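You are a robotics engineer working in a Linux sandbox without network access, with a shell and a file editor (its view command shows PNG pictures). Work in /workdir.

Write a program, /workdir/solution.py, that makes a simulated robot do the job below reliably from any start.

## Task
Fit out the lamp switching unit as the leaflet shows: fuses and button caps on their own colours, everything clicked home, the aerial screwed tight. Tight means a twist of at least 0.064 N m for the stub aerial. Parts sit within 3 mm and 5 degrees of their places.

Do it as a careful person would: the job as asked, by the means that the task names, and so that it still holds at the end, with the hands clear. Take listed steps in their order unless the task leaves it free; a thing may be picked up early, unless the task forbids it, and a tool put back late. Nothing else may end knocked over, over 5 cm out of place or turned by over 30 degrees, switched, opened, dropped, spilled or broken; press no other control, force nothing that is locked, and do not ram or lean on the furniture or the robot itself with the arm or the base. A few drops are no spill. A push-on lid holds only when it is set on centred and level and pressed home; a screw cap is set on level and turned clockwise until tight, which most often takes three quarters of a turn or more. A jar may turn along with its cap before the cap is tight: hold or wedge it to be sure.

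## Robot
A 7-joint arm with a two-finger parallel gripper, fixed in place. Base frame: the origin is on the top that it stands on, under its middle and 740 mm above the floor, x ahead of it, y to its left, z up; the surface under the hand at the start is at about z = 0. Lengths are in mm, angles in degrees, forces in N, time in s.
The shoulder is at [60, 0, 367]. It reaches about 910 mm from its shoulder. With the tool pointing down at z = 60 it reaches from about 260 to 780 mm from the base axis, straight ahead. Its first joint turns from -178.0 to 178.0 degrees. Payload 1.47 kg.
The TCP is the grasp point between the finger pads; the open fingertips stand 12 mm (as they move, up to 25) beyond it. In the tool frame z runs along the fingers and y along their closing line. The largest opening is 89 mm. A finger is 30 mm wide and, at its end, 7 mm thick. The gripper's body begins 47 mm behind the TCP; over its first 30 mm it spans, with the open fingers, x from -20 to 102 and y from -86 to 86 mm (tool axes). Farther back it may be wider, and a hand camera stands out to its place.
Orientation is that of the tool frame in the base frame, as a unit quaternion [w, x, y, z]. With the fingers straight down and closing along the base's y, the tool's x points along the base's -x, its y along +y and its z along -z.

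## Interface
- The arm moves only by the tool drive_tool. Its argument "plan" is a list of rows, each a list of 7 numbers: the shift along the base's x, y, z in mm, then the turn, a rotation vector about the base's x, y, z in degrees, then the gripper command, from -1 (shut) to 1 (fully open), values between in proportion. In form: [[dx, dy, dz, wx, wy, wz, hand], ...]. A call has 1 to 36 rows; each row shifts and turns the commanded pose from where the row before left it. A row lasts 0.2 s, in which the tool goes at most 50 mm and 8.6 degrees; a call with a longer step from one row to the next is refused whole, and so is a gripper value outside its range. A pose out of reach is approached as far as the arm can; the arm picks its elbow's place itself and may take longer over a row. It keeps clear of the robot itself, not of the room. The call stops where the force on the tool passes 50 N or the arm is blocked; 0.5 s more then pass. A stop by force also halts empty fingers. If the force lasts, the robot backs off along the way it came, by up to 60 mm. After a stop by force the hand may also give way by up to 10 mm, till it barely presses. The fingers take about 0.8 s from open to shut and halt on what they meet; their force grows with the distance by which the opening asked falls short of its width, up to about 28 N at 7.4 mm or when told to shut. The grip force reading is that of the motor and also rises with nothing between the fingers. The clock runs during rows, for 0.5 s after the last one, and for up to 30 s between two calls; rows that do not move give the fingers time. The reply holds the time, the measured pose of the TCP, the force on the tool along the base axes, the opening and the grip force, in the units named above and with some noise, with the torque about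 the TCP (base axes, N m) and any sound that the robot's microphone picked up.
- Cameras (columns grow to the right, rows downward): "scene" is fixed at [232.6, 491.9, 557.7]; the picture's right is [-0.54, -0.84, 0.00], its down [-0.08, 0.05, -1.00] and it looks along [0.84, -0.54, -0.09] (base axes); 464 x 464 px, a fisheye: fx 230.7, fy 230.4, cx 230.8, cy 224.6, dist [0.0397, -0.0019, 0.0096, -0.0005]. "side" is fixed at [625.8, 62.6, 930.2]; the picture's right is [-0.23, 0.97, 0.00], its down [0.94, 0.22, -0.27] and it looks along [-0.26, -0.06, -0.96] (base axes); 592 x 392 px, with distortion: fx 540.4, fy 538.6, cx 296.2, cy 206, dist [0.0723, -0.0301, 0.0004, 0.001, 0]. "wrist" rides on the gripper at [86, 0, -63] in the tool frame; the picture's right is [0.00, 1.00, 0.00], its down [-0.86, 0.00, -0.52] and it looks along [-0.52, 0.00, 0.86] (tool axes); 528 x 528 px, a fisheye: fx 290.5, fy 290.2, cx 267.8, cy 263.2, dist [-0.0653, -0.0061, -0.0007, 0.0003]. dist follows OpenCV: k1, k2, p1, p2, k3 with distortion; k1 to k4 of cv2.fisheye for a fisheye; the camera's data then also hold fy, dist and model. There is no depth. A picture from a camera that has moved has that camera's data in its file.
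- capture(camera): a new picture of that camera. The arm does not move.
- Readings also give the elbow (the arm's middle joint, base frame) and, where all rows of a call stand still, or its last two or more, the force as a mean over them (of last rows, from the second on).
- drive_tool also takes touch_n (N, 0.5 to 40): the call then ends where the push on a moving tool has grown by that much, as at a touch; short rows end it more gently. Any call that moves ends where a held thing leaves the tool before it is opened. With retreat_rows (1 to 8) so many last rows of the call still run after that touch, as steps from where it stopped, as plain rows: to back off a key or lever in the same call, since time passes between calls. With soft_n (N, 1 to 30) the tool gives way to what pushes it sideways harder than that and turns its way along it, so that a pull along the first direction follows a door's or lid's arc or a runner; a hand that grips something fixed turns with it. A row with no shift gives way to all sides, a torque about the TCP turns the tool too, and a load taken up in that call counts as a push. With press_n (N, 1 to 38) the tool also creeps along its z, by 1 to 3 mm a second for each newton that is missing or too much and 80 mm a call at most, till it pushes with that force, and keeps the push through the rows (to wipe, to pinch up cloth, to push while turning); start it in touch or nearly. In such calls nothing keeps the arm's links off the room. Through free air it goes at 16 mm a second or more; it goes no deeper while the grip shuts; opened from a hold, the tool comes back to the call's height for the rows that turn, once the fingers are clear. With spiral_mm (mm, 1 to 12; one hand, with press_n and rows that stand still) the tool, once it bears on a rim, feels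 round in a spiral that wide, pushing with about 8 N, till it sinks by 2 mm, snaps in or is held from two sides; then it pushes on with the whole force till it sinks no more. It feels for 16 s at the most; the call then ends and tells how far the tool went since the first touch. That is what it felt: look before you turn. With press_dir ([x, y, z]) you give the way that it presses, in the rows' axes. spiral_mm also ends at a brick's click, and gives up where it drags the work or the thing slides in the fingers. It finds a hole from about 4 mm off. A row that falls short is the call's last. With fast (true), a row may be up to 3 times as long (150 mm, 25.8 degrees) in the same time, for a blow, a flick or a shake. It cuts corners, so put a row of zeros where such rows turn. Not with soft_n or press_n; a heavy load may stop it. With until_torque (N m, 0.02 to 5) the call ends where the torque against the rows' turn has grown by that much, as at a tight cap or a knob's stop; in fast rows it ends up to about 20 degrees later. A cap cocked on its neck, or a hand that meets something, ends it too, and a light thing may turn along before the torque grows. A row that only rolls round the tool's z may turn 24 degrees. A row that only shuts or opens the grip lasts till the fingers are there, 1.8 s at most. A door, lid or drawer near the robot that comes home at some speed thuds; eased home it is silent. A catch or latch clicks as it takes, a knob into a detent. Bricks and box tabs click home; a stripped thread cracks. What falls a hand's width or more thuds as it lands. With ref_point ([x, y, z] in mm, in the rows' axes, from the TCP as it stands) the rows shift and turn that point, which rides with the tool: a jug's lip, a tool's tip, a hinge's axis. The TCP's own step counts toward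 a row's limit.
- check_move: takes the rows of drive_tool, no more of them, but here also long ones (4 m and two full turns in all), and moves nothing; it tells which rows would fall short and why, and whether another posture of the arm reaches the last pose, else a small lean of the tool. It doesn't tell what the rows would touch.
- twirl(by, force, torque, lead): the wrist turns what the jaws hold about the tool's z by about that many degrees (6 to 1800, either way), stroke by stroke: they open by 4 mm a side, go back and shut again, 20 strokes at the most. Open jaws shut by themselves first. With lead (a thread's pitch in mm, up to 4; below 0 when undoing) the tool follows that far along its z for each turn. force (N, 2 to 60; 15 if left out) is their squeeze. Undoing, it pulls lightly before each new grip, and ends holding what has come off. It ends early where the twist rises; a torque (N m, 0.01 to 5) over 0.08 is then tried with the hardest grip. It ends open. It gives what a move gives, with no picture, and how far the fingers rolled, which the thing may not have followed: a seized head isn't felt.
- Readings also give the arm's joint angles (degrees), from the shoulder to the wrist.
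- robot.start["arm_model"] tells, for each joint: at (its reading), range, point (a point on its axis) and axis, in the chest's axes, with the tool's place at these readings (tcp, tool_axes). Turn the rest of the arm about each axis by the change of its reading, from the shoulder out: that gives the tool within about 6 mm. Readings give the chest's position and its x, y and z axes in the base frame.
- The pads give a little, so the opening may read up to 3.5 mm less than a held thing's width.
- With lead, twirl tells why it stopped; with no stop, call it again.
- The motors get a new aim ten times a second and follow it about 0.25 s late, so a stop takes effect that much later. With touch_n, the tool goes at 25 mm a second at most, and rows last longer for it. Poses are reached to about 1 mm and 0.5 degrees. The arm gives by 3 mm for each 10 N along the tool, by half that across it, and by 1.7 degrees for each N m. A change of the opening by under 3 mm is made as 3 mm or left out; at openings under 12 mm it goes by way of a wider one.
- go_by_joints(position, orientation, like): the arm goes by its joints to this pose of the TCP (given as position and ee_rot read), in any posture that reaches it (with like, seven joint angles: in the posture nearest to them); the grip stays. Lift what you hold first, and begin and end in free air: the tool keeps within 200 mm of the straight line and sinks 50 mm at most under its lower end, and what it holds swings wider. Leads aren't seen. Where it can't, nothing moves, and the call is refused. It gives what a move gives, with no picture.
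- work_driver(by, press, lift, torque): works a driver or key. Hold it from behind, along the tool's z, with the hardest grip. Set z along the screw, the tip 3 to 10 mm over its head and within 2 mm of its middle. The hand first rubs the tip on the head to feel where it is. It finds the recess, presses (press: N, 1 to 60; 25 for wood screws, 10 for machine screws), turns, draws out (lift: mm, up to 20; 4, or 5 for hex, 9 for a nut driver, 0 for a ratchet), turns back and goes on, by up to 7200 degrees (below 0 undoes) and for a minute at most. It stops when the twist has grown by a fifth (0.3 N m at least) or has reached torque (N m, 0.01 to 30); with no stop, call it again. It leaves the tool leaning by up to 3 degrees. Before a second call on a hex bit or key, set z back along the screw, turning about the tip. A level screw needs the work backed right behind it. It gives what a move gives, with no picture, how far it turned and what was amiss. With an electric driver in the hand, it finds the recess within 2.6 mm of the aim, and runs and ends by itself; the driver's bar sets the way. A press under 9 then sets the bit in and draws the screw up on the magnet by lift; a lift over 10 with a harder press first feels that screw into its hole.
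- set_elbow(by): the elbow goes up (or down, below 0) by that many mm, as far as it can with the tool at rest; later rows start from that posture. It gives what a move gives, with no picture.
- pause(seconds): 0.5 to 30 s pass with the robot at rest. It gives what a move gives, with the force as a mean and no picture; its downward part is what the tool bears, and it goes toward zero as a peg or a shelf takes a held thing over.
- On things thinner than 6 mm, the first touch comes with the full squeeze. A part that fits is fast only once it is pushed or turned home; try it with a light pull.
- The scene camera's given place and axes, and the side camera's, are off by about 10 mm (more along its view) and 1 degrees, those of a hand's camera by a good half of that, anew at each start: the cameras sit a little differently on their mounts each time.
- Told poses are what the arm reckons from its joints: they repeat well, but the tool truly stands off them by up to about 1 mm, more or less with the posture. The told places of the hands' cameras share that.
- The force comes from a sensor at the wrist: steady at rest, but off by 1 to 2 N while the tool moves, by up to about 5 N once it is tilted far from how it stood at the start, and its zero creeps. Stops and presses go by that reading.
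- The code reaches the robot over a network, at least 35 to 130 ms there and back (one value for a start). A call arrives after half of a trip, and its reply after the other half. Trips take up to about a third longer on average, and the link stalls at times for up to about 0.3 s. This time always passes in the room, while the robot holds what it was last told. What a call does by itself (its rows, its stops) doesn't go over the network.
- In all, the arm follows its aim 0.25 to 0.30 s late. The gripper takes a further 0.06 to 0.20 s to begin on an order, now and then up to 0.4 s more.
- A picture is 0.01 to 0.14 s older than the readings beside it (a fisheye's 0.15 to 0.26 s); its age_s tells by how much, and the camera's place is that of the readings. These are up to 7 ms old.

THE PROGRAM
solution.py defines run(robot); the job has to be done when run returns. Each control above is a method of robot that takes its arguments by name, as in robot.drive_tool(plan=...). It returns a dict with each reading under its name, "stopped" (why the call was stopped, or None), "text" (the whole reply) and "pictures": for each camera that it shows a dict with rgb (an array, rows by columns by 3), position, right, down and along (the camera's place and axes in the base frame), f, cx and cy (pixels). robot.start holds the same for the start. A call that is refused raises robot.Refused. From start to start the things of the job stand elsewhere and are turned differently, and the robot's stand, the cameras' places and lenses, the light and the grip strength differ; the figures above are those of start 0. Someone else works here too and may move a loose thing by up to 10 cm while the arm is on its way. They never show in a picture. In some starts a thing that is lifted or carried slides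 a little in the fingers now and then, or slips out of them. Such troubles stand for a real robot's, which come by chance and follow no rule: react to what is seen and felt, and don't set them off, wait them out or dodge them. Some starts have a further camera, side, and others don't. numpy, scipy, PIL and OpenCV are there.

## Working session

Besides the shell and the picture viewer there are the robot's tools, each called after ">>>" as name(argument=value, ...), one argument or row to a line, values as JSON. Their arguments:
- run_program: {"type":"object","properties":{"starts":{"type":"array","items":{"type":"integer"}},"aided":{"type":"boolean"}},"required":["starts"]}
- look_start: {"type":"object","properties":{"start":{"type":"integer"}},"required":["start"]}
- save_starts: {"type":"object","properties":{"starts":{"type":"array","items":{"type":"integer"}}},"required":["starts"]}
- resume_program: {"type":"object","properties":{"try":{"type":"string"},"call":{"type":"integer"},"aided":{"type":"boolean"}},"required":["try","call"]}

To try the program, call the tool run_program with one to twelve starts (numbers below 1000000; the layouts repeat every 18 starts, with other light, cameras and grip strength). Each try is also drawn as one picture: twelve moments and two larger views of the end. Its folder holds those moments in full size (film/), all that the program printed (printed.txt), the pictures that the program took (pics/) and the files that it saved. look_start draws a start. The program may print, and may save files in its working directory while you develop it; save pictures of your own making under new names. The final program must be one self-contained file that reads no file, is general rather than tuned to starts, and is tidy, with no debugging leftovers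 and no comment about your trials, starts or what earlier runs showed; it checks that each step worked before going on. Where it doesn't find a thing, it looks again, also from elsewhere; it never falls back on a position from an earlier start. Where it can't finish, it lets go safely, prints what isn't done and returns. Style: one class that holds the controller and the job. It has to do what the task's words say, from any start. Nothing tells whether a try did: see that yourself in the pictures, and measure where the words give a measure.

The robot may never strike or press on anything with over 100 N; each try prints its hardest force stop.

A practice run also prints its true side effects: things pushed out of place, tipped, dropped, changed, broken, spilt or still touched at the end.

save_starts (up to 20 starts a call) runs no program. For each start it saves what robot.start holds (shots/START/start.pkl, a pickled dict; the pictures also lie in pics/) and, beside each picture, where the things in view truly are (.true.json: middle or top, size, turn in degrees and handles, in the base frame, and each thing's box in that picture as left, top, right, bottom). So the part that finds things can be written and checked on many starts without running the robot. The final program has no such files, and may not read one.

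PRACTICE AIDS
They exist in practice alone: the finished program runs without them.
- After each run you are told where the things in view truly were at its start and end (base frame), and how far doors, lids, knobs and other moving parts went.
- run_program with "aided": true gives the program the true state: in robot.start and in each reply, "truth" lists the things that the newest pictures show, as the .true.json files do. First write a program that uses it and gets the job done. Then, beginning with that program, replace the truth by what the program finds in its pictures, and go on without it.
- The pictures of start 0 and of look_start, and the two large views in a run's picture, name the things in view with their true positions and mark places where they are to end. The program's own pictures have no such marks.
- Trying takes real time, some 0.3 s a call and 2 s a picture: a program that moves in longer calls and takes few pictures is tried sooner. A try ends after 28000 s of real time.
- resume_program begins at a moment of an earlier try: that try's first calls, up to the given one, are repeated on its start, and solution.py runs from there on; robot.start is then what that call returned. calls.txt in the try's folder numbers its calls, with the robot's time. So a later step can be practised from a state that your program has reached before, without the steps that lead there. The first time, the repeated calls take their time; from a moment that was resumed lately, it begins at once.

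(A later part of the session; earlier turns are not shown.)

```bash
cd /workdir; cat src/e_grips.py; sed -n 1,330p src/f_job.py
```

```text
# ---------------------------------------------------------------- ways to hold a part

def lowest(tool, gap):
    """The height of the fingers' lowest corner."""
    return carry(tool, fingertip_corners(round(gap, 1)))[:, 2].min()


@lru_cache(maxsize=None)
def fingertip_corners(gap):
    return np.vstack([corners for material, corners in finger_solids(gap) if material == 'finger'])


def underside(part):
    return carry(part.frame, part.form.corners)[:, 2].min()


def closing_axes(part):
    """Level lines, in a part's own axes, along which the fingers can close on it."""
    up = part.frame[2, :3]
    if part.kind not in ROUND:
        axes = [X, Y, Z]
    elif abs(up[2]) > 0.7:
        axes = [toward(angle) for angle in range(0, 180, 20)]
    else:
        axes = [unit_length(np.cross(Z, up))] + [Z] * (part.kind == 'cap')
    return [side * axis for axis in axes for side in (1, -1) if abs(axis @ up) < 0.4]


def width_along(part, axis):
    return 12.8 if part.kind == 'aerial' else float(np.ptp(part.form.corners @ axis))


def awkwardness(tool):
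    """A cost that grows as the tool turns away from the arm's easiest way to hold it."""
    return length(turn_between(pose(facing(bearing(tool[:3, 3]), 10)), tool)) / 150


def grip(part, tool, axis, cost):
    """Ways to come at a grip, with the fingers well open and barely so."""
    width = width_along(part, axis)
    rise = unit_length(0.7 * Z - tool[:3, 2])
    back = max(55, (62 - lowest(tool, width)) / rise[2])
    path = [shifted(tool, rise * share * back + 4 * Z) for share in (1, 0.6, 0.3, 0.1, 0)] + [tool]
    held = Record(kind=part.kind, colour=part.colour, form=part.form, width=width, axis=axis,
                  hold=settled(inverse(tool) @ part.frame, axis, part), chances=0)
    return [Record(path=path, gaps=[width + play], held=held, cost=cost + extra + awkwardness(tool))
            for play, extra in ((12, 0), (5, 1.5))]


def fitting_grips(part):
    """Grips on a part as it lies in which it can go straight to its socket."""
    fit, up, found = FITS[part.kind], part.frame[2, :3], []
    standing = up[2] > 0.9
    leans = (0, 15, -15, 30, -30) if standing else (fit.lean, fit.lean - 3)
    for axis, lean, extra in itertools.product(closing_axes(part), leans, fit.spare):
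        side = np.cross(Z, axis)
        if not (standing or side @ up > 0.8) or (part.kind == 'radio' and axis @ X):
            continue
        along = -np.cos(np.radians(lean)) * Z - np.sin(np.radians(lean)) * side
        width = width_along(part, axis)
        tool = part.frame @ pose(np.array([np.cross(axis, along), axis, along]).T,
                                 (fit.free + extra) * Z - fingertip(width) * along)
        short = underside(part) + fit.lift - lowest(tool, width)
        tool = shifted(tool, max(short, 0) * Z if standing else tool[:3, 0] * short / tool[2, 0])
        if pad_cover(part, tool, axis) > 4:
            found += grip(part, tool, axis, abs(lean - leans[0]) / 12 + extra / 2)
    return found


def carrying_grips(part):
    """All grips on a part as it lies that will do to carry it somewhere better."""
    found, middle = [], middle_of(part)
    if part.kind == 'aerial':
        middle = carry(part.frame, 20 * Z)
    for axis, tilt, shift, lift in itertools.product(
            closing_axes(part), range(-36, 61, 12), range(-20, 21, 4), (0.8, 4)):
        axes = facing(bearing(part.frame[:3, :3] @ axis) + 90, tilt)
        width = width_along(part, axis)
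        tool = pose(axes, middle - fingertip(width) * axes[:, 2] + shift * axes[:, 0])
        tool = shifted(tool, (underside(part) + lift - lowest(tool, width)) * Z)
        cover = pad_cover(part, tool, axis)
        if cover > 3:
            off_middle = max(0, abs(carry(inverse(tool), middle)[0]) - 8)
            found += grip(part, tool, axis, 20 / cover + off_middle / 8 + abs(tilt - 10) / 60
                          + 1.5 * abs(axis[2]))
    return found


def pad_cover(part, tool, axis):
    """The area of the part's flanks, in mm2, that lies under the less covered of the pads."""
    points, areas = skin(part.kind, part.colour)
    width, across = width_along(part, axis), points @ axis
    x, _, z = carry(inverse(tool) @ part.frame, points).T
    under = (abs(x) < 14.5) & (z < fingertip(width) - 1)
    middle = (across.min() + across.max()) / 2
    return min(areas[under & (side * (across - middle) > width / 2 - 1.2)].sum() for side in (1, -1))


@lru_cache(maxsize=None)
def skin(kind, colour):
    form = shape(part_shape(kind, colour).solids, 0.9)
    return form.points, form.areas


def settled(hold, axis, part):
    """A part's pose in the hand once the pads have squared and centred it."""
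    along = hold[:3, :3] @ axis
    square = Rotation.align_vectors([Y * np.sign(along[1])], [along])[0].as_matrix()
    middle = middle_of(Record(form=part.form, frame=hold))
    return pose(square, middle * [1, 0, 1]) @ pose(place=-middle) @ hold


def seatings(held, home):
    """Ways to bring a held part down toward its home, which is a frame in the room."""
    fit, found = FITS[held.kind], []
    angles = range(0, 360, 15) if held.kind in ROUND else range(0, 360, 180)
    travel = fit.mouth - fit.home
    for angle in angles[:1] if held.kind == 'radio' else angles:
        tool = home @ pose(spin(Z, angle)) @ inverse(held.hold)
        top = max(travel + 40, 70 - lowest(tool, held.width))
        for short, extra in fit.shorts:
            found.append(Record(
                path=[shifted(tool, rise * Z) for rise in (top, top / 2, travel, short)],
                gaps=[held.width, held.width + 7], short=short,
                cost=awkwardness(tool) + extra))
    return found


def stances(held):
    """The directions, in a held part's own axes, that may point up when it is put down."""
    first = X if abs(held.axis[2]) > 0.5 else Z
    ups = [side * axis for axis in (first, np.cross(first, held.axis)) for side in (1, -1)]
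    return [up for up in ups if up[2] > -0.5 and (up[2] < 0.5 or held.kind not in TOPPLING)]


def layings(held, spot):
    """Ways to put a held part down at a spot on the bench, each with the part as it then lies."""
    found = []
    for up, heading in itertools.product(stances(held), range(0, 360, 30)):
        x, _, z = held.hold[:3, :3] @ up
        tool = pose(facing(heading, np.degrees(np.arctan2(x, -z))))
        part = Record(kind=held.kind, colour=held.colour, form=held.form, frame=tool @ held.hold)
        shift = spot - middle_of(part) * [1, 1, 0] - underside(part) * Z
        tool, part.frame = shifted(tool, shift), shifted(part.frame, shift)
        drop = max(0.0, 0.6 - lowest(tool, held.width))
        if drop < 6 and z < -0.3:
            unsteady = 3 * abs(up[0]) if held.kind == 'fuse' else -2 * up[2]
            found.append(Record(
                path=[shifted(tool, (drop + rise) * Z) for rise in (70, 35, 12, 0)], part=part,
                gaps=[held.width, held.width + 14],
                cost=drop / 2 + unsteady))
    return found


def downward_ways(place, headings, gap, rise):
    """Ways to bring the fingertips straight down to a place."""
    tools = [pose(facing(heading, 0), place + fingertip(gap) * Z) for heading in headings]
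    return [Record(path=[shifted(tool, share * rise * Z) for share in (1, 0.5, 0.1, 0)],
                   gaps=[gap], cost=awkwardness(tool)) for tool in tools]


# ---------------------------------------------------------------- the robot at work

class Fitter:
    """Drives the arm, keeps track of the bench and fits the parts in the leaflet's order.

    A step that doesn't work out raises RuntimeError; the part is then begun afresh.
    """

    SEEDS = np.array([(-swivel, 25, swivel, 120, roll, bend, 0) for swivel, roll, bend in (
        (0, 0, 45), (0, 0, -45), (0, 90, 60), (0, -90, 60), (0, 160, 60), (0, -160, 60),
        (0, 80, -50), (0, -80, -50), (25, 0, 45), (-25, 0, 45), (50, 0, 45), (-50, 0, 45))], float)
    FEELING = ((0, 0), (1.5, 0), (-1.5, 0), (0, 1.4), (0, -1.4), (3, 0), (-3, 0))
    CELLS = np.dstack(np.meshgrid(np.arange(-600, 1001, 10.0), np.arange(-1000, 1001, 10.0),
                                  indexing='ij') + (np.zeros((161, 201)),))

    def __init__(self, robot):
        self.robot = robot
        model = robot.start['arm_model']
        chest = pose(np.array(robot.start['chest axes']).T, robot.start['chest position'])
        self.rest = np.array(model['at'])
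        self.limits = np.array(model['range'], float).T
        self.pivots = carry(chest, model['point'])
        self.axes = unit_length(np.array(model['axis']) @ chest[:3, :3].T)
        self.tool_at_rest = chest @ pose(Rotation.from_matrix(
            np.array(model['tool_axes']).T).as_matrix(), model['tcp'])

        self.mount, self.balance = np.eye(4), None
        self.unit = self.leaflet = self.held = None
        self.loose, self.seats, self.hints, self.printed = [], [], [], ()
        self.bench, self.bare, self.known, self.seen, self.searched = np.zeros(
            (5,) + self.CELLS.shape[:2], bool)
        self.to_clutter = self.to_wall = np.full(self.bare.shape, 1e3)
        self.floor = 270
        self.opening = robot.start['finger_gap']
        self.snaps = self.sweeps = 0
        self.zero = np.zeros(3)
        self.heed(robot.start)
        self.lens_place = inverse(self.tool) @ camera_pose(robot.start['pictures']['wrist'])

    # ------------------------------------------------------------ commands and readings

    def heed(self, reply):
        w, x, y, z = reply['ee_rot']
        self.tool = pose(Rotation.from_quat([x, y, z, w]).as_matrix(), reply['position'])
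        self.joints = np.array(reply['joint angles'])
        self.gap = reply['finger_gap']
        self.force = np.array(reply['wrist_force'])
        self.snaps += any(line.startswith('heard') and ('snap' in line or 'click' in line)
                          for line in reply['text'].splitlines())
        if self.held and self.gap < self.held.width - 4:
            self.held = None
            self.hints += [self.tool[:3, 3] * [1, 1, 0]]
            raise RuntimeError('it slipped out of the fingers')
        return reply

    def nudge(self, shift, turn=(0, 0, 0), step=40, rests=2, **guard):
        """Shift and turn the tool, in rows of a given length; tells why it stopped short."""
        rows = int(np.clip(np.ceil(max(length(shift) / step, length(turn) / 8)), 1, 36 - rests))
        hand = [float(np.clip(2 * self.opening / 89 - 1, -1, 1))]
        plan = [(np.append(shift, turn) / rows).tolist() + hand] * rows + [[0] * 6 + hand] * rests
        return self.heed(self.robot.drive_tool(plan=plan, **guard))['stopped']

    def move(self, target, **manner):
        return self.nudge((target - self.tool)[:3, 3], turn_between(self.tool, target), **manner)

    def creep(self, target):
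        """Go to a pose through space that ought to be free, ready to stop at a touch."""
        if self.move(target, touch_n=8) or length((target - self.tool)[:3, 3]) > 3:
            raise RuntimeError('the hand was held up on its way')

    def settle(self, target):
        for _ in range(3):
            shift, turn = (target - self.tool)[:3, 3], turn_between(self.tool, target)
            if abs(shift).max() < 0.2 and abs(turn).max() < 0.3:
                break
            self.nudge(0.8 * shift, 0.8 * turn)

    def set_hand(self, opening):
        if abs(opening - self.opening) > 1:
            self.opening = opening
            self.nudge(0 * Z, rests=2)

    def rise(self):
        """Lift the hand, and what it holds, clear of all that lies on the bench."""
        short = self.floor + 8 - carry(self.tool, self.outline_of_hand())[:, 2].min()
        if short > 3:
            ways = [short * Z, short * Z - self.tool[:3, 2] * short]
            self.nudge(max(ways, key=lambda way: min(
                15, self.room(carry(shifted(self.tool, way), self.outline_of_hand())).min())))

    # ------------------------------------------------------------ the arm's kinematics

    def chain(self, joints):
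        """Tool poses, joint axes and joint places for rows of joint angles."""
        frame = np.tile(np.eye(4), (len(joints), 1, 1))
        step, axes, places = frame.copy(), [], []
        for axis, pivot, angles in zip(self.axes, self.pivots, np.radians(joints - self.rest).T):
            cross = np.cross(np.eye(3), axis)
            step[:, :3, :3] = (np.eye(3) + np.sin(angles)[:, None, None] * cross
                               + (1 - np.cos(angles))[:, None, None] * (cross @ cross))
            step[:, :3, 3] = pivot - step[:, :3, :3] @ pivot
            frame = frame @ step
            axes.append(frame[:, :3, :3] @ axis)
            places.append(frame[:, :3, :3] @ pivot + frame[:, :3, 3])
        return frame @ self.tool_at_rest, np.stack(axes, 1), np.stack(places, 1)

    def solve(self, targets, seeds, rounds):
        """Joint angles for tool poses, the elbow kept as in the seeds, and which ones will do."""
        joints = np.array(seeds, float)
        for remaining in range(rounds, -1, -1):
            tools, axes, places = self.chain(joints)
            turns = Rotation.from_matrix(targets[:, :3, :3] @ tools[:, :3, :3].swapaxes(1, 2))
            errors = np.c_[(targets - tools)[:, :3, 3] / 200, turns.as_rotvec()]
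            if remaining == 0:
                break
            slopes = np.concatenate(
                [np.cross(axes, tools[:, None, :3, 3] - places) / 200, axes], 2)
            hold = np.diag([0, 0, 0.02 if remaining > 4 else 0.001, 0, 0, 0, 0])
            pull = np.radians(seeds - joints) @ hold * (remaining > 4)
            steps = np.degrees(np.linalg.solve(
                slopes @ slopes.swapaxes(1, 2) + hold + np.eye(7) * 1e-3,
                slopes @ errors[..., None] + pull[..., None])[..., 0])
            joints += steps / np.maximum(1, abs(steps).max(1) / 25)[:, None]
            joints[:, 4::2] = (joints[:, 4::2] + 180) % 360 - 180
            joints[:, 3] = np.maximum(joints[:, 3], 33)
        inside = ((joints > self.limits[0] + 5) & (joints < self.limits[1] - 5)).all(1)
        return joints, inside & (length(errors) < 0.004) & (self.arm_room(joints) > 8)

    def strain(self, joints):
        """How awkward postures are: twisted, near a joint's limit or with the wrist straight."""
        slack = np.minimum(joints - self.limits[0], self.limits[1] - joints)
        return (abs(joints[:, 2]) / 40 + abs(joints[:, 4]) / 150 + (55 - joints[:, 3]).clip(0) / 12
                + (np.maximum(0, 22 - slack) / 14).sum(1) + np.maximum(0, 1 - abs(joints[:, 5]) / 15))

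    def reachable(self, ways):
        """Those of the ways that the arm can follow, each with its best first posture."""
        firsts, lasts = (np.repeat([way.path[end] for way in ways], len(self.SEEDS), 0)
                         for end in (0, -1))
        seeds = np.tile(self.SEEDS, (len(ways), 1))
        seeds[:, 0] += bearing((firsts[:, :3, 3] - 200 * firsts[:, :3, 2] - self.pivots[0]).T)
        starts, good = self.solve(firsts, seeds, 28)
        ends, also = self.solve(lasts, starts, 10)
        costs = ((self.strain(starts) + self.strain(ends)) / 2 + abs(ends - starts).max(1) / 60
                 + abs(starts - self.joints).max(1) / 200)
        costs[~(good & also) | (abs(ends - starts).max(1) > 45)] = np.inf
        for way, cost, postures in zip(ways, costs.reshape(len(ways), -1),
                                       starts.reshape(len(ways), -1, 7)):
            way.posture, way.total = postures[cost.argmin()], way.cost + cost.min()
        return sorted((way for way in ways if way.total < np.inf), key=lambda way: way.total)

    # ------------------------------------------------------------ keeping clear

    def cell_of(self, points):
        index = np.round((points[..., :2] - self.CELLS[0, 0, :2]) / 10).astype(int)
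        return tuple(np.moveaxis(index.clip(0, np.array(self.bare.shape) - 1), -1, 0))

    def room(self, points):
        """Distance of points from the tall things: stand, leaflet, wall and other gear."""
        cell, heights = self.cell_of(points), points[..., 2]
        room = np.minimum(distance(STAND, points), self.to_wall[cell] - 50 * (heights > 130))
        room = np.minimum(room, np.maximum(self.to_clutter[cell], heights - 115))
        if self.leaflet:
            room = np.minimum(room, distance(LEAFLET, carry(inverse(self.leaflet.frame), points)))
        return room

    def arm_room(self, joints):
        """Least clearance of the arm's links from the room, and of the hand from the arm."""
        tools, axes, places = self.chain(joints)
        elbow, wrist, flange = places[:, 3], places[:, 4], places[:, 6]
        shoulder, head = places[:, 1], flange - 97 * axes[:, 6]
        upper = [shoulder + share * (places[:, 2] - shoulder) for share in (0.3, 0.65, 1)]
        fore = [wrist - back * axes[:, 4] for back in (300, 220, 140, 70)]
        balls = np.stack([elbow] + fore + [wrist, head, (head + flange) / 2, flange], 1)
        radii = np.array([70, 55, 50, 50, 60, 72, 52, 48, 46])
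        room = (np.minimum(self.room(balls), balls[..., 2] - 25) - radii).min(1)
        hand = carry(tools, hand_points(40)[1][::5])
        for ball, radius in [(b, 65) for b in upper] + [(b, 50) for b in fore[:3]]:
            room = np.minimum(room, length(hand - ball[:, None]).min(1) - radius)
        return room

    def outline_of_hand(self):
        fingers, body = hand_points(round(self.gap))
        held = [carry(self.held.hold, self.held.form.corners)] if self.held else []
        return np.vstack([fingers[::12], body[::3], fingertip_corners(round(self.gap))] + held)

    def leeway(self, way, things):
        """The least room to spare round the hand along a way."""
        room = np.inf
        for gap in way.gaps:
            for points, margin in zip(hand_points(round(gap)), (0.6, 5)):
                points = carry(np.array(way.path), points).reshape(-1, 3)
                room = min(room, (self.room(points[::2]).min() - 3) / 6,
                           points[:, 2].min() - 6 if margin > 1 else np.inf)
                low = points[points[:, 2] < 85]
                for thing in things:
                    local, corners = carry(inverse(thing.frame), low), thing.form.corners
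                    near = ((local > corners.min(0) - 9) & (local < corners.max(0) + 9)).all(1)
                    if near.any():
                        room = min(room, distance(thing.form, local[near]).min() - margin)
                    if room < 0:
                        return room
        return room

    def feasible(self, ways, things):
        """Those of the ways that are clear of the things and within reach, the best first."""
        def clear():
            for way in sorted(ways, key=lambda way: way.cost):
                room = self.leeway(way, things)
                if room >= 0:
                    way.cost += max(0, 2 - room)
                    yield way

        candidates = clear()
        while batch := list(itertools.islice(candidates, 14)):
            yield from self.reachable(batch)

    def leg_is_clear(self, start, end):
        """Whether a straight move in joint angles keeps its distance, or gains it in time."""
        joints = np.linspace(start, end, int(abs(end - start).max() / 3) + 3)
        points = carry(self.chain(joints)[0], self.outline_of_hand())
        room = np.minimum(self.room(points), points[..., 2] - self.floor + 10).min(1)
        room = np.minimum(room, self.arm_room(joints))
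        travelled = np.linspace(0, abs(end - start).max(), len(joints))
        wanted = np.minimum(room[0] + 0.3 * travelled, room[-1] + 0.3 * travelled[::-1]) - 3
        return (room >= np.minimum(wanted, 20)).all()

    def routes(self, goal):
        """Lists of postures that lead to the goal by clear straight moves in joint angles."""
        def raised(joints, by):
            return joints - by * np.array([0, 1, 0, 0.4, 0, -0.6, 0])

        random = np.random.default_rng(0)
        detours = [(), (6,), (14,), (6, 6), (14, 14), (25, 25), (40, 40)]
        for attempt, lifts in enumerate(detours + list(random.uniform(5, 45, (80, 2)))):
            start = self.joints
            bases = [(start + goal) / 2] if len(lifts) == 1 else [start, goal]
            scatter = np.array([12, 8, 0, 15, 15, 20, 0]) * (attempt >= len(detours))
            vias = [np.clip(raised(base, by) + random.normal(size=7) * scatter,
                            self.limits[0] + 8, self.limits[1] - 8) for base, by in zip(bases, lifts)]
            stops = [start] + vias + [goal]
            if vias and (self.arm_room(np.array(vias)).min() < 20 or any(
                    self.room(carry(tool, self.outline_of_hand())).min() < 20
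                    or carry(tool, self.outline_of_hand())[:, 2].min() < self.floor + 10
                    for tool in self.chain(np.array(vias))[0])):
                continue
            if all(self.leg_is_clear(a, b) for a, b in zip(stops, stops[1:])):
                yield [hop for a, b in zip(stops, stops[1:]) for hop in self.hops(a, b)]

    def hops(self, start, end):
        """Split a move by joints into short pieces in which the tool sinks but little."""
        places = self.chain(np.linspace(start, end, 9))[0][:, :3, 3]
        if (min(places[0, 2], places[-1, 2]) - places[:, 2].min() < 30
                and abs(end - start)[:6].max() < 45 and length(places[-1] - places[0]) < 320):
            return [end]
        return self.hops(start, (start + end) / 2) + self.hops((start + end) / 2, end)

    def hop(self, joints, frame=None, halvings=2):
        """Go by the joints to a posture, in halves if need be; tells whether the arm got there."""
        frame = self.chain(joints[None])[0][0] if frame is None else frame
        x, y, z, w = Rotation.from_matrix(frame[:3, :3]).as_quat().tolist()
        try:
            reply = self.robot.go_by_joints(position=frame[:3, 3].tolist(),
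                                            orientation=[w, x, y, z], like=joints.tolist())
        except self.robot.Refused:
            return (halvings > 0 and self.hop((self.joints + joints) / 2, None, halvings - 1)
                    and self.hop(joints, frame, halvings - 1))
        if self.heed(reply)['stopped']:
            raise RuntimeError('the arm was stopped on its way')
        return (abs(self.joints - joints) < [45, 10, 45, 10, 45, 10, 45]).all()

    def is_near(self, way):
        return (length((way.path[0] - self.tool)[:3, 3]) < 35
                and abs(way.posture - self.joints).max() < 25)

    def travel(self, way):
        """Bring the tool to the first pose of a way; tells whether there was a route."""
        if self.is_near(way):
            self.creep(way.path[0])
            return True
        self.rise()
        return any(all(map(self.hop, route[:-1])) and self.hop(route[-1], way.path[0])
                   for route in itertools.islice(self.routes(way.posture), 5))

    def begin(self, ways):
        """Go, with the hand set for it, to the start of the first way that the arm can get to."""
        for way in itertools.islice(ways, 7):
            if not self.held:
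                self.rise()
                self.set_hand(way.gaps[0])
            if self.travel(way):
                return way
        raise RuntimeError('the arm has no clear way to it')

    # ------------------------------------------------------------ looking

    def photograph(self):
        picture = self.robot.capture(camera='wrist')['pictures']['wrist']
        view = make_view(picture, self.tool, self.gap, self.mount)
        view.load = self.in_hand()
        if self.balance is not None:
            read_colours(view, self.balance)
            forget(view, [self.leaflet] + view.load)
        return view

    def look_at(self, place, reach, turn=0):
        """A view of a place, if there is one to be had; turn asks for it from another side."""
        ways = []
        for swing, tilt, far in itertools.product(
                range(-180, 180, 30), (20, 0, 35, 50, 65, -20), (1, 1.3, 1.7, 2.2)):
            tool = pose(facing(bearing(place) + turn + swing, tilt))
            camera = tool @ self.lens_place
            tool[:3, 3] = place - camera[:3, 2] * reach * far - camera[:3, 3]
            sight = place - camera[:3, 2] * np.linspace(25, reach * far, 12)[:, None]
            if (self.room(sight).min() > 3
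                    and carry(tool, self.outline_of_hand())[:, 2].min() > self.floor + 8):
                ways.append(Record(path=[tool], gaps=[self.gap],
                                   cost=abs(swing) / 50 + abs(tilt - 15) / 30 + 4 * (far - 1)))
        if any(map(self.travel, itertools.islice(self.feasible(ways, []), 4))):
            return self.photograph()
        return None

    def in_hand(self):
        return [Record(form=self.held.form, frame=self.tool @ self.held.hold)] if self.held else []

    def survey(self):
        """Look over the bench from above until the unit and the leaflet are found."""
        views = [make_view(self.robot.start['pictures']['wrist'], self.tool, self.gap, self.mount)]
        self.nudge(max(0, 320 - self.tool[2, 3]) * Z)
```

```bash
cd /workdir; sed -n 331,870p src/f_job.py
```

```text
        side = 1 if self.joints[6] > 0 else -1
        for azimuths in ((-75, -40, -5, 30, 65), (100, 135, -110, -145), (-57, -22, 12, 47)):
            for azimuth in azimuths:
                tool = pose(facing(azimuth + side * 155, 0), 400 * toward(azimuth) + 320 * Z)
                if any(map(self.travel, self.feasible([Record(path=[tool], gaps=[89], cost=0)], []))):
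                    views.append(self.photograph())
            balance = colour_balance([view.raw for view in views])
            for view in views:
                read_colours(view, balance)
                forget(view, [])
            (match, unit), (votes, leaflet) = find_unit(views, unit_shape()), find_leaflet(views)
            if match > 0.25 and votes > 25:
                self.unit = Record(form=unit_shape(), frame=unit)
                self.leaflet = Record(form=LEAFLET, frame=leaflet)
                self.balance, self.floor = balance, 130
                return views
        raise RuntimeError('the unit or its leaflet is not to be seen')

    def study(self, views):
        """Read the unit's colours, true the camera on it and note what lies about."""
        for view in views:
            explain(view, [self.leaflet, self.unit])
        self.chart(views)
        for _ in range(3):
            place = self.unit.frame[:3, 3] + BOARD * Z
            close = [view for turn in (150, 75, 0, -90) if (view := self.look_at(place, 270, turn))]
            if min(agreement([view], self.unit) for view in close) > 0.1:
                break
            self.follow_unit()
            views = [view for view in views if not pixels_of(view, place)[1]]
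        else:
            raise RuntimeError('the unit does not show well')

        def votes(*printed):
            return likeness(close, unit_shape(*printed), self.unit.frame[None])[0][0]

        pads = max(itertools.permutations(FUSE_COLOURS), key=votes)
        discs = max(itertools.permutations(CAP_COLOURS), key=lambda order: votes(pads, order))
        self.printed = pads, discs
        self.seats = seats_of(pads, discs)
        self.dress_unit()
        self.mount = calibrate(close + views_of(views, place), self.unit, self.mount,
                               (12, 8, 5, 3, 2, 2))
        for view in views + close:
            view.camera = view.told @ self.mount
            forget(view, [])
        refit_leaflet(views + close, self.leaflet)
        for view in views + close:
            explain(view, [self.leaflet])
        self.bare, self.known, self.seen = np.zeros((3,) + self.bare.shape, bool)
        self.take_stock(views + close)

    # ------------------------------------------------------------ keeping track of the unit

    def unit_without(self, left_out):
        """The unit with the parts that stand in its seats, but for one."""
        fitted = tuple((seat.kind, seat.colour, seat.place[:2] + (seat.place[2] + round(seat.rise),))
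                       for seat in self.seats if seat.rise is not None and seat is not left_out)
        return Record(form=unit_shape(*self.printed, fitted), frame=self.unit.frame)

    def dress_unit(self):
        self.unit.form = self.unit_without(None).form
        self.floor = max(52, self.unit.form.corners[:, 2].max() + 10)

    def home_of(self, seat):
        return self.unit.frame @ pose(place=seat.place)

    def off_unit(self, places):
        return (abs(carry(inverse(self.unit.frame), places)[..., :2]) - [124, 82]).max(-1)

    def sees_unit(self, views, about=BOARD * Z):
        """Whether views show the unit where it was; its frame is then trued about a point."""
        trial = Record(form=self.unit.form, frame=self.unit.frame)
        support = refine(views, trial, [], [3, 3, 0.7, 0.15, 0.15, 1], (6, 3, 2, 2))
        if support < 0.45 or agreement(views[-1:], trial) < 0.1:
            return False
        self.unit.frame = (pose(spin(Z, bearing(trial.frame[:3, 0])), carry(trial.frame, about))
                           @ pose(place=np.negative(about)))
        return True

    def follow_unit(self):
        """Look at the unit afresh, as it may have been moved."""
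        for turn, reach in ((0, 290), (70, 360), (-70, 360), (150, 420)):
            view = self.look_at(self.unit.frame[:3, 3], reach, turn)
            if view and self.sees_unit([view]):
                return
            match, frame = find_unit([view], self.unit.form) if view else (0, None)
            if match > 0.2:
                self.unit.frame = frame
                if self.sees_unit([view]):
                    return
        raise RuntimeError('the unit is not to be seen')

    def gauge(self, seat, view=None):
        """See how far a part stands above its home, and that it is there at all."""
        view = view or self.line_up(Record(path=[]), seat)
        seat.rise = standing_height(view, seat, self.home_of(seat), self.unit_without(seat))
        self.dress_unit()
        if seat.rise is None:
            seat.fast = False
            self.hints.append(self.home_of(seat)[:3, 3])
            raise RuntimeError('it is not in its socket')

    # ------------------------------------------------------------ keeping track of the bench

    def chart(self, views):
        """Map the free bench top, the other gear on it and where it ends at the wall."""
        def away_from(mask):
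            return 10 * cv2.distanceTransform(np.uint8(~mask), cv2.DIST_L2, 5).clip(0, 100) - 5

        def broad(mask, cells):
            return cv2.morphologyEx(mask.astype(np.uint8), cv2.MORPH_OPEN, np.ones((cells, cells)))

        for view in views:
            where, shown = pixels_of(view, self.CELLS)
            ranges = length(self.CELLS - view.camera[:3, 3])
            shown &= ranges < 900
            self.bare |= shown & (view.floor[where] > 0.4)
            self.known |= shown & (view.ground[where] > 0.3)
            self.seen |= shown
            self.searched |= shown & (ranges < 400)
        self.known |= self.off_unit(self.CELLS) < 20
        _, labels, stats, _ = cv2.connectedComponentsWithStats(broad(self.bare, 3))
        top = np.isin(labels, 1 + np.flatnonzero(stats[1:, 4] > 0.1 * stats[1:, 4].max()))
        hull = cv2.convexHull(cv2.findNonZero(top.astype(np.uint8)))
        self.bench = cv2.fillConvexPoly(np.zeros(top.shape, np.uint8), hull, 1) > 0
        along, behind, _ = np.moveaxis(carry(inverse(self.leaflet.frame), self.CELLS), -1, 0)
        self.to_wall = away_from((~self.bench & (behind > 0) & self.seen)
                                 | (behind > 150 + 0.3 * abs(along)))
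        self.to_clutter = away_from(broad(self.bench & self.seen & ~self.known, 7) > 0)

    def take_stock(self, views, wanted=None):
        """Note the loose parts that some views show: off the unit, or at the wanted places."""
        racks = [thing for thing in self.loose if thing.kind == 'rack']
        for view in views:
            explain(view, [self.unit] + racks)
        kinds = sorted({(seat.kind, seat.colour) for seat in self.seats if seat.rise is None})
        found = find_parts(views, kinds + [('rack', 'rack')] * (not racks),
                           lambda place: [0] if self.off_unit(place) > 0 else [BOARD, 16],
                           wanted or (lambda place: self.off_unit(place) > 0))
        for part in found:
            if part.kind != 'rack':
                self.loose = [other for other in self.loose if other.kind == 'rack'
                              or length(middle_of(other) - middle_of(part)) > 16] + [part]
            elif not racks:
                racks.append(part)
                self.loose.append(part)
        for part in found:
            self.polish(part, part.views[:2])
        self.chart(views)
        return found

    def props_of(self, part):
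        """The things other than the bench top that a part may be resting on."""
        corners = carry(part.frame, part.form.corners) * [1, 1, 0] + Z
        return [thing for thing in self.things_but(part)
                if (thing is self.unit or thing.kind == 'rack') and part.kind != 'rack'
                and distance(thing.form, carry(inverse(thing.frame), corners)).min() < 1]

    def things_but(self, part):
        return [self.unit] + [thing for thing in self.loose if thing is not part]

    def polish(self, part, views):
        """Fit a loose part's frame to its edges; with two views a propped one may also tilt."""
        near = [thing for thing in self.things_but(part)
                if length(middle_of(thing) - middle_of(part)) < 200]
        free = len(views) > 1 and self.props_of(part)
        part.views = views
        part.support = refine(views, part, near, [3, 3, 3, 12, 12, 8] if free
                              else [3, 3, 0.01, 0.01, 0.01, 8], (4, 3, 2, 2))

    def search(self):
        """Look where a part was lost, or else where the camera hasn't yet been close."""
        if self.hints:
            place = self.hints.pop()
        else:
            likely = (self.bench & (self.room(self.CELLS + 5 * Z) > 0)) * np.exp(
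                -0.5 * (length(self.CELLS - self.unit.frame[:3, 3]) / 350) ** 2)
            likely *= length(self.CELLS - self.pivots[0]) < 960
            if (likely * ~self.searched).sum() < 0.02 * likely.sum():
                self.searched[:] = False
                self.sweeps += 1
            density = cv2.blur(likely * ~self.searched, (21, 21)) * ~self.searched * (likely > 0)
            place = self.CELLS.reshape(-1, 3)[density.argmax()]
            self.searched |= length(self.CELLS - place) < 80
        view = self.look_at(place, 290, 110 * self.sweeps)
        if view:
            on_unit = self.off_unit(place) < 150 and self.sees_unit([view])
            self.take_stock([view], (lambda place: True) if on_unit else None)

    def find(self, seat):
        """A loose part for a seat, made sure of from close by."""
        def doubts(part):
            return (sum(length(middle_of(part) - place) < 20 for place in seat.doubted)
                    + 2 * (part.kind != seat.kind))

        self.rise()
        self.set_hand(60)
        for _ in range(20):
            likely = [part for part in self.loose
                      if seat.colour in AKIN.get(part.colour, [part.colour]) and doubts(part) < 3]
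            if not likely:
                self.search()
                continue
            guess = max(likely, key=lambda part: part.match - 0.3 * doubts(part))
            place, turn = middle_of(guess), 70 * doubts(guess) * (guess.kind == seat.kind)
            self.loose = self.things_but(guess)[1:]
            view = self.look_at(place, 175, turn)
            found = self.take_stock([view], lambda at: length(at - place) < 130 and (
                self.off_unit(at) > 0 or length(at - place) < 30)) if view else []
            found = [part for part in found if length(middle_of(part) - place) < 30]
            seat.doubted.append(place)
            for part in found:
                if ((part.kind, part.colour) == (seat.kind, seat.colour)
                        and min(part.match, part.support) > 0.3):
                    return self.size_up(part, turn)
            if not found and doubts(guess) == 1:
                self.hints.append(place)
        seat.doubted.clear()
        raise RuntimeError('it is not to be found')

    def size_up(self, part, turn):
        """Take a second view of a part that is propped on something, and of its prop."""
        if self.props_of(part):
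            view = self.look_at(middle_of(part), 150, turn + 110)
            views = part.views + [view] * bool(view)
            for prop in self.props_of(part):
                if prop is not self.unit:
                    self.polish(prop, views)
            self.polish(part, views)
        return part

    # ------------------------------------------------------------ picking up and putting down

    def direct_grips(self, part, seat, most=6):
        """Clear grips on a part after which it has a clear way into its seat, the best first."""
        grips, things = [], self.things_but(part)
        for way in itertools.islice(self.feasible(fitting_grips(part), things), most):
            onward = next(self.feasible(seatings(way.held, self.home_of(seat)), things), None)
            if onward:
                way.held.chances = 3
                way.total += onward.total
                grips.append(way)
        return sorted(grips, key=lambda way: way.total)

    def fetch(self, seat):
        """Pick up a part for a seat; in a grip that only moves it, if it lies badly."""
        part = self.find(seat)
        things = self.things_but(part)
        direct = self.direct_grips(part, seat)[:3]
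        easy = [way for way in direct if way.total < 9 + 3 * seat.moves]
        way = self.begin(itertools.chain(
            easy, itertools.islice(self.feasible(carrying_grips(part), things), 3), direct))
        before, view = part.frame, self.photograph()
        self.polish(part, part.views * bool(self.props_of(part)) + [view])
        if part.support < 0.25 or agreement([view], part) < 0.15:
            raise RuntimeError('it is not where it was')
        way.path = [part.frame @ inverse(before) @ tool for tool in way.path]
        if self.leeway(way, things) < -0.5:
            raise RuntimeError('it lies too near something else')
        self.pick(part, way)
        seat.doubted.clear()

    def pick(self, part, way):
        """Close the fingers on a part; where they go close to the bench, they feel for it first."""
        above, tool = way.path[-2:]
        self.creep(way.path[0])
        self.creep(above)
        self.settle(above)
        height, error = lowest(tool, self.gap) - underside(part), 0.0
        feeling = height < 3.2 and not self.props_of(part)[:1] == [self.unit]
        if self.nudge(-(4 + (height + 2.5) * feeling) * Z, step=0.6, touch_n=4):
            error = lowest(self.tool, self.gap) - underside(part)
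            if error > 2.2:
                raise RuntimeError('the fingers met something')
        self.settle(shifted(tool, error * Z))
        self.set_hand(0)
        held = way.held
        if not -3 < self.gap - held.width < 1.5:
            self.set_hand(way.gaps[0])
            raise RuntimeError('the fingers did not close on it')
        held.hold = settled(inverse(self.tool) @ shifted(part.frame, error * Z), held.axis, part)
        held.play = np.cross(Z, tool[:3, 1]) @ tool[:3, :3]
        self.held, self.loose = held, self.things_but(part)[1:]
        self.nudge(12 * Z, step=6)

    def spots(self):
        """Roomy places on the bench that are in easy reach."""
        free = self.bare & (self.off_unit(self.CELLS) > 0) & (self.room(self.CELLS + 5 * Z) > 30)
        for thing in self.loose:
            free &= distance(thing.form, carry(inverse(thing.frame), self.CELLS)) > 5
        room = 10 * cv2.distanceTransform(free.astype(np.uint8), cv2.DIST_L2, 5)
        merit = (np.minimum(room, 80) + np.minimum(self.room(self.CELLS + 100 * Z), 200) / 5
                 - abs(length(self.CELLS - 60 * X) - 400) / 6
                 - length(self.CELLS - self.unit.frame[:3, 3]) / 12)
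        for _ in range(4):
            spot = self.CELLS.reshape(-1, 3)[np.where(room > 25, merit, -np.inf).argmax()]
            room[length(self.CELLS - spot) < 90] = 0
            yield spot

    def ways_down(self, seat):
        """Ways to put down what is held; first those after which it is best fitted."""
        ways = []
        for spot in self.spots():
            for way in self.feasible(layings(self.held, spot), self.things_but(None)):
                way.total += min([grip.total for grip in self.direct_grips(way.part, seat, 2)] + [30])
                ways.append(way)
            if any(way.total < 9.5 for way in ways):
                break
        return sorted(ways, key=lambda way: way.total)

    def put_down(self, seat):
        way = self.begin(self.ways_down(seat))
        spot = middle_of(way.part) * [1, 1, 0]
        view = self.photograph()
        if min(surround([view], spot, radius) for radius in (8, 20, 32)) < 0.8:
            self.bare &= length(self.CELLS - spot) > 30
            raise RuntimeError('the place to put it down is taken')
        self.creep(way.path[-2])
        self.nudge(-12.5 * Z, step=1, touch_n=4)
        self.nudge(0.3 * max(0, self.force[2] - 1) * Z)
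        self.let_go(way)
        way.part.match = 1.0
        seat.moves += 1
        self.loose.append(way.part)

    def let_go(self, way):
        self.held = None
        self.set_hand(way.gaps[1])
        self.move(way.path[0], step=20)

    # ------------------------------------------------------------ fitting

    def bear_down(self, limit):
        """Push straight down in short steps, up to a load; yields the load after each step.

        The hand gives way where it is guided sideways. A leaning hand also bends sideways under
        the load, which is made up for.
        """
        before, along = 0.0, self.tool[:3, 2]
        for _ in range(40):
            felt = self.force - self.zero
            side, load = felt * [1, 1, 0], felt[2]
            if load > limit:
                return
            give = unit_length(side) * max(0, length(side) - 0.15 * max(load, 2))
            bend = along * [1, 1, 0] * along[2] * (load - before)
            step = np.clip((limit - load) / 3, 0.5, 1.4 if load < 1 else 1)
            self.nudge(0.15 * (give - bend) - step * Z)
            before = load
            yield (self.force - self.zero)[2]

    def ease_off(self):
        """Give way until the hand bears on nothing."""
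        for _ in range(8):
            felt = self.force - self.zero + 0.3 * Z
            if length(felt) < 1:
                break
            self.nudge(felt * [0.12, 0.12, 0.24])

    def true_hold(self, view, way):
        """Correct the hold, and a way, by where the part shows; tells whether it has kept still.

        A small shift is put down to the one direction that was not felt when it was picked up.
        """
        part, axes = view.load.pop(), view.camera[:3, :3]
        before, sight = part.frame, middle_of(part) - view.camera[:3, 3]
        support = refine([view], part, [self.unit], [0.5, 3, 0.01, 0.01, 0.01, 0.01], (8, 4, 2, 2),
                         axes)
        shift, play = (part.frame - before)[:3, 3] @ axes[:, 1], self.tool[:3, :3] @ self.held.play
        if support < 0.2 or abs(shift) > 2.5:
            return False
        shown = np.cross(play, sight) @ axes[:, 0] / (sight @ axes[:, 2])
        slide = shift * shown / (shown ** 2 + 0.25)
        self.held.hold = shifted(self.held.hold, slide * self.held.play)
        way.path = [shifted(tool, -slide * play) for tool in way.path]
        return True

    def line_up(self, way, seat):
        """Take a view, and true a way to the unit as it shows there and in the way's last view."""
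        planned, view = self.unit.frame, self.photograph()
        way.views = getattr(way, 'views', []) + [view]
        if not self.sees_unit(way.views[-2:], seat.place):
            raise RuntimeError('the unit is not where it was')
        way.path = [self.unit.frame @ inverse(planned) @ tool for tool in way.path]
        return view

    def install(self, seat):
        """Carry the held part to its seat and push it in as far as the grip allows."""
        self.held.chances -= 1
        way = self.begin(self.feasible(seatings(self.held, self.home_of(seat)),
                                       self.things_but(None)))
        self.line_up(way, seat)
        self.creep(shifted(way.path[2], 8 * Z))
        if not self.true_hold(self.line_up(way, seat), way) and seat.moves < 4:
            self.held.chances = 0
            raise RuntimeError('it has shifted in the fingers')
        self.insert(seat, way)
        self.let_go(way)
        self.gauge(seat)
        seat.fast &= seat.rise < 3

    def insert(self, seat, way):
        """Feel for the socket round the place where it was seen, and push the part down it."""
        fit, mouth = FITS[seat.kind], way.path[2]
        across = mouth[:3, 1]
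        for ahead, aside in self.FEELING:
            gate = shifted(mouth, 3 * Z + ahead * np.cross(across, Z) + aside * across)
            self.creep(gate)
            self.settle(gate)
            self.zero = self.force
            entered = self.push_in(seat, way)
            self.ease_off()
            if entered:
                seat.rise = max(0.0, fit.mouth - fit.home - (mouth - self.tool)[2, 3])
                self.dress_unit()
                return
            self.nudge((gate - self.tool)[2, 3] * Z, step=2)
        raise RuntimeError('it does not go into its socket')

    def push_in(self, seat, way):
        """Push the held part down; tells whether it is in its socket rather than on or beside it.

        A rim stops a part dead. Blades in their contacts drag more and more as they go in.
        """
        fit, bladed = FITS[seat.kind], seat.kind in BLADED
        deepest = fit.mouth - fit.home - way.short + (2 if way.short < 1 else 0.5)
        snaps, before, met, depth = self.snaps, 0.0, 0.0, 0.0
        for load in self.bear_down(fit.push):
            depth = (way.path[2] - self.tool)[2, 3]
            met, before = depth if before < 2.5 else met, load
            seat.fast = self.snaps > snaps and load > 13
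            stopped = load > 9 and depth - met < 0.5 and (bladed or depth < 2)
            if self.snaps == snaps and (stopped or bladed and depth > 4.2 and load < 2.5):
                return False
            if seat.fast or depth > deepest:
                break
        return self.snaps > snaps or depth > 2

    def come_down_on(self, seat, height, turns, gap):
        """Bring the upright hand over a part in its socket, its tips to end at a height on it."""
        home = self.home_of(seat)
        ways = downward_ways(carry(home, height * Z), bearing(home[:3, 0]) + np.array(turns), gap,
                             self.floor + 15 - home[2, 3] - height)
        way = self.begin(self.feasible(ways, [self.unit_without(seat)] + self.loose))
        self.gauge(seat, self.line_up(way, seat))
        return way

    def press(self, seat):
        """Press a part that stands in its socket home with the shut fingertips."""
        fit, snaps = FITS[seat.kind], self.snaps
        turns = (90, 270) if seat.kind == 'fuse' else (0, 90, 180, 270)
        way = self.come_down_on(seat, seat.form.corners[:, 2].max(), turns, 0)
        gate = shifted(way.path[-1], (fit.mouth - fit.home + 2) * Z)
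        self.creep(gate)
        self.settle(gate)
        self.zero = self.force
        for _ in self.bear_down(24):
            if (way.path[-1] - self.tool)[2, 3] > 3:
                break
        rise = (self.tool - way.path[-1])[2, 3]
        self.move(way.path[0], step=10)
        self.gauge(seat)
        seat.fast = abs(rise) < (2.8 if self.snaps > snaps else 1.8)

    def screw(self, seat):
        """Take the standing aerial from above and turn it until it is tight."""
        way = self.come_down_on(seat, 15.5, range(0, 360, 30), 26)
        self.creep(way.path[-1])
        self.settle(way.path[-1])
        for _ in range(6):
            reply = self.heed(self.robot.twirl(by=1600, force=40, torque=0.085, lead=0.75))
            seat.fast = 'torque' in (reply['stopped'] or '') and reply['fingers rolled'] < 10
            if seat.fast:
                break
        self.opening = self.gap
        self.set_hand(way.gaps[0])
        self.nudge((way.path[0] - self.tool)[2, 3] * Z, step=20)
        self.gauge(seat)

    # ------------------------------------------------------------ the job

    def advance(self, seat):
        """Take the next step toward filling a seat."""
        if self.held:
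            (self.install if self.held.chances else self.put_down)(seat)
        elif seat.rise is None:
            self.fetch(seat)
        else:
            (self.screw if seat.kind == 'aerial' else self.press)(seat)

    def fill(self, seat):
        """Work on a seat until its part is fast in it, or too much has gone wrong."""
        troubled = False
        for _ in range(24):
            if seat.fast:
                return
            try:
                if troubled:
                    self.follow_unit()
                self.advance(seat)
                troubled = False
            except (RuntimeError, ValueError, self.robot.Refused) as trouble:
                print(f'{seat.colour} {seat.kind}: {trouble}')
                troubled = True
        self.empty_hand(seat)

    def empty_hand(self, seat):
        """Put down whatever is still held: at a good spot, or else gently where the hand is."""
        with suppress(RuntimeError, self.robot.Refused):
            if self.held:
                self.put_down(seat)
        if self.held:
            self.held, width = None, self.held.width
            self.nudge(-self.tool[2, 3] * Z, step=4, touch_n=4)
            self.set_hand(width + 10)

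    def work(self):
        try:
            self.study(self.survey())
        except (RuntimeError, self.robot.Refused) as trouble:
            print(f'Not done: nothing is fitted, as {trouble}')
            return
        for seat in self.seats * 2:
            self.fill(seat)
        self.floor += 70
        self.rise()
        for seat in self.seats:
            if not seat.fast:
                print(f'Not done: the {seat.colour} {seat.kind} is not fitted')


def run(robot):
    Fitter(robot).work()
```

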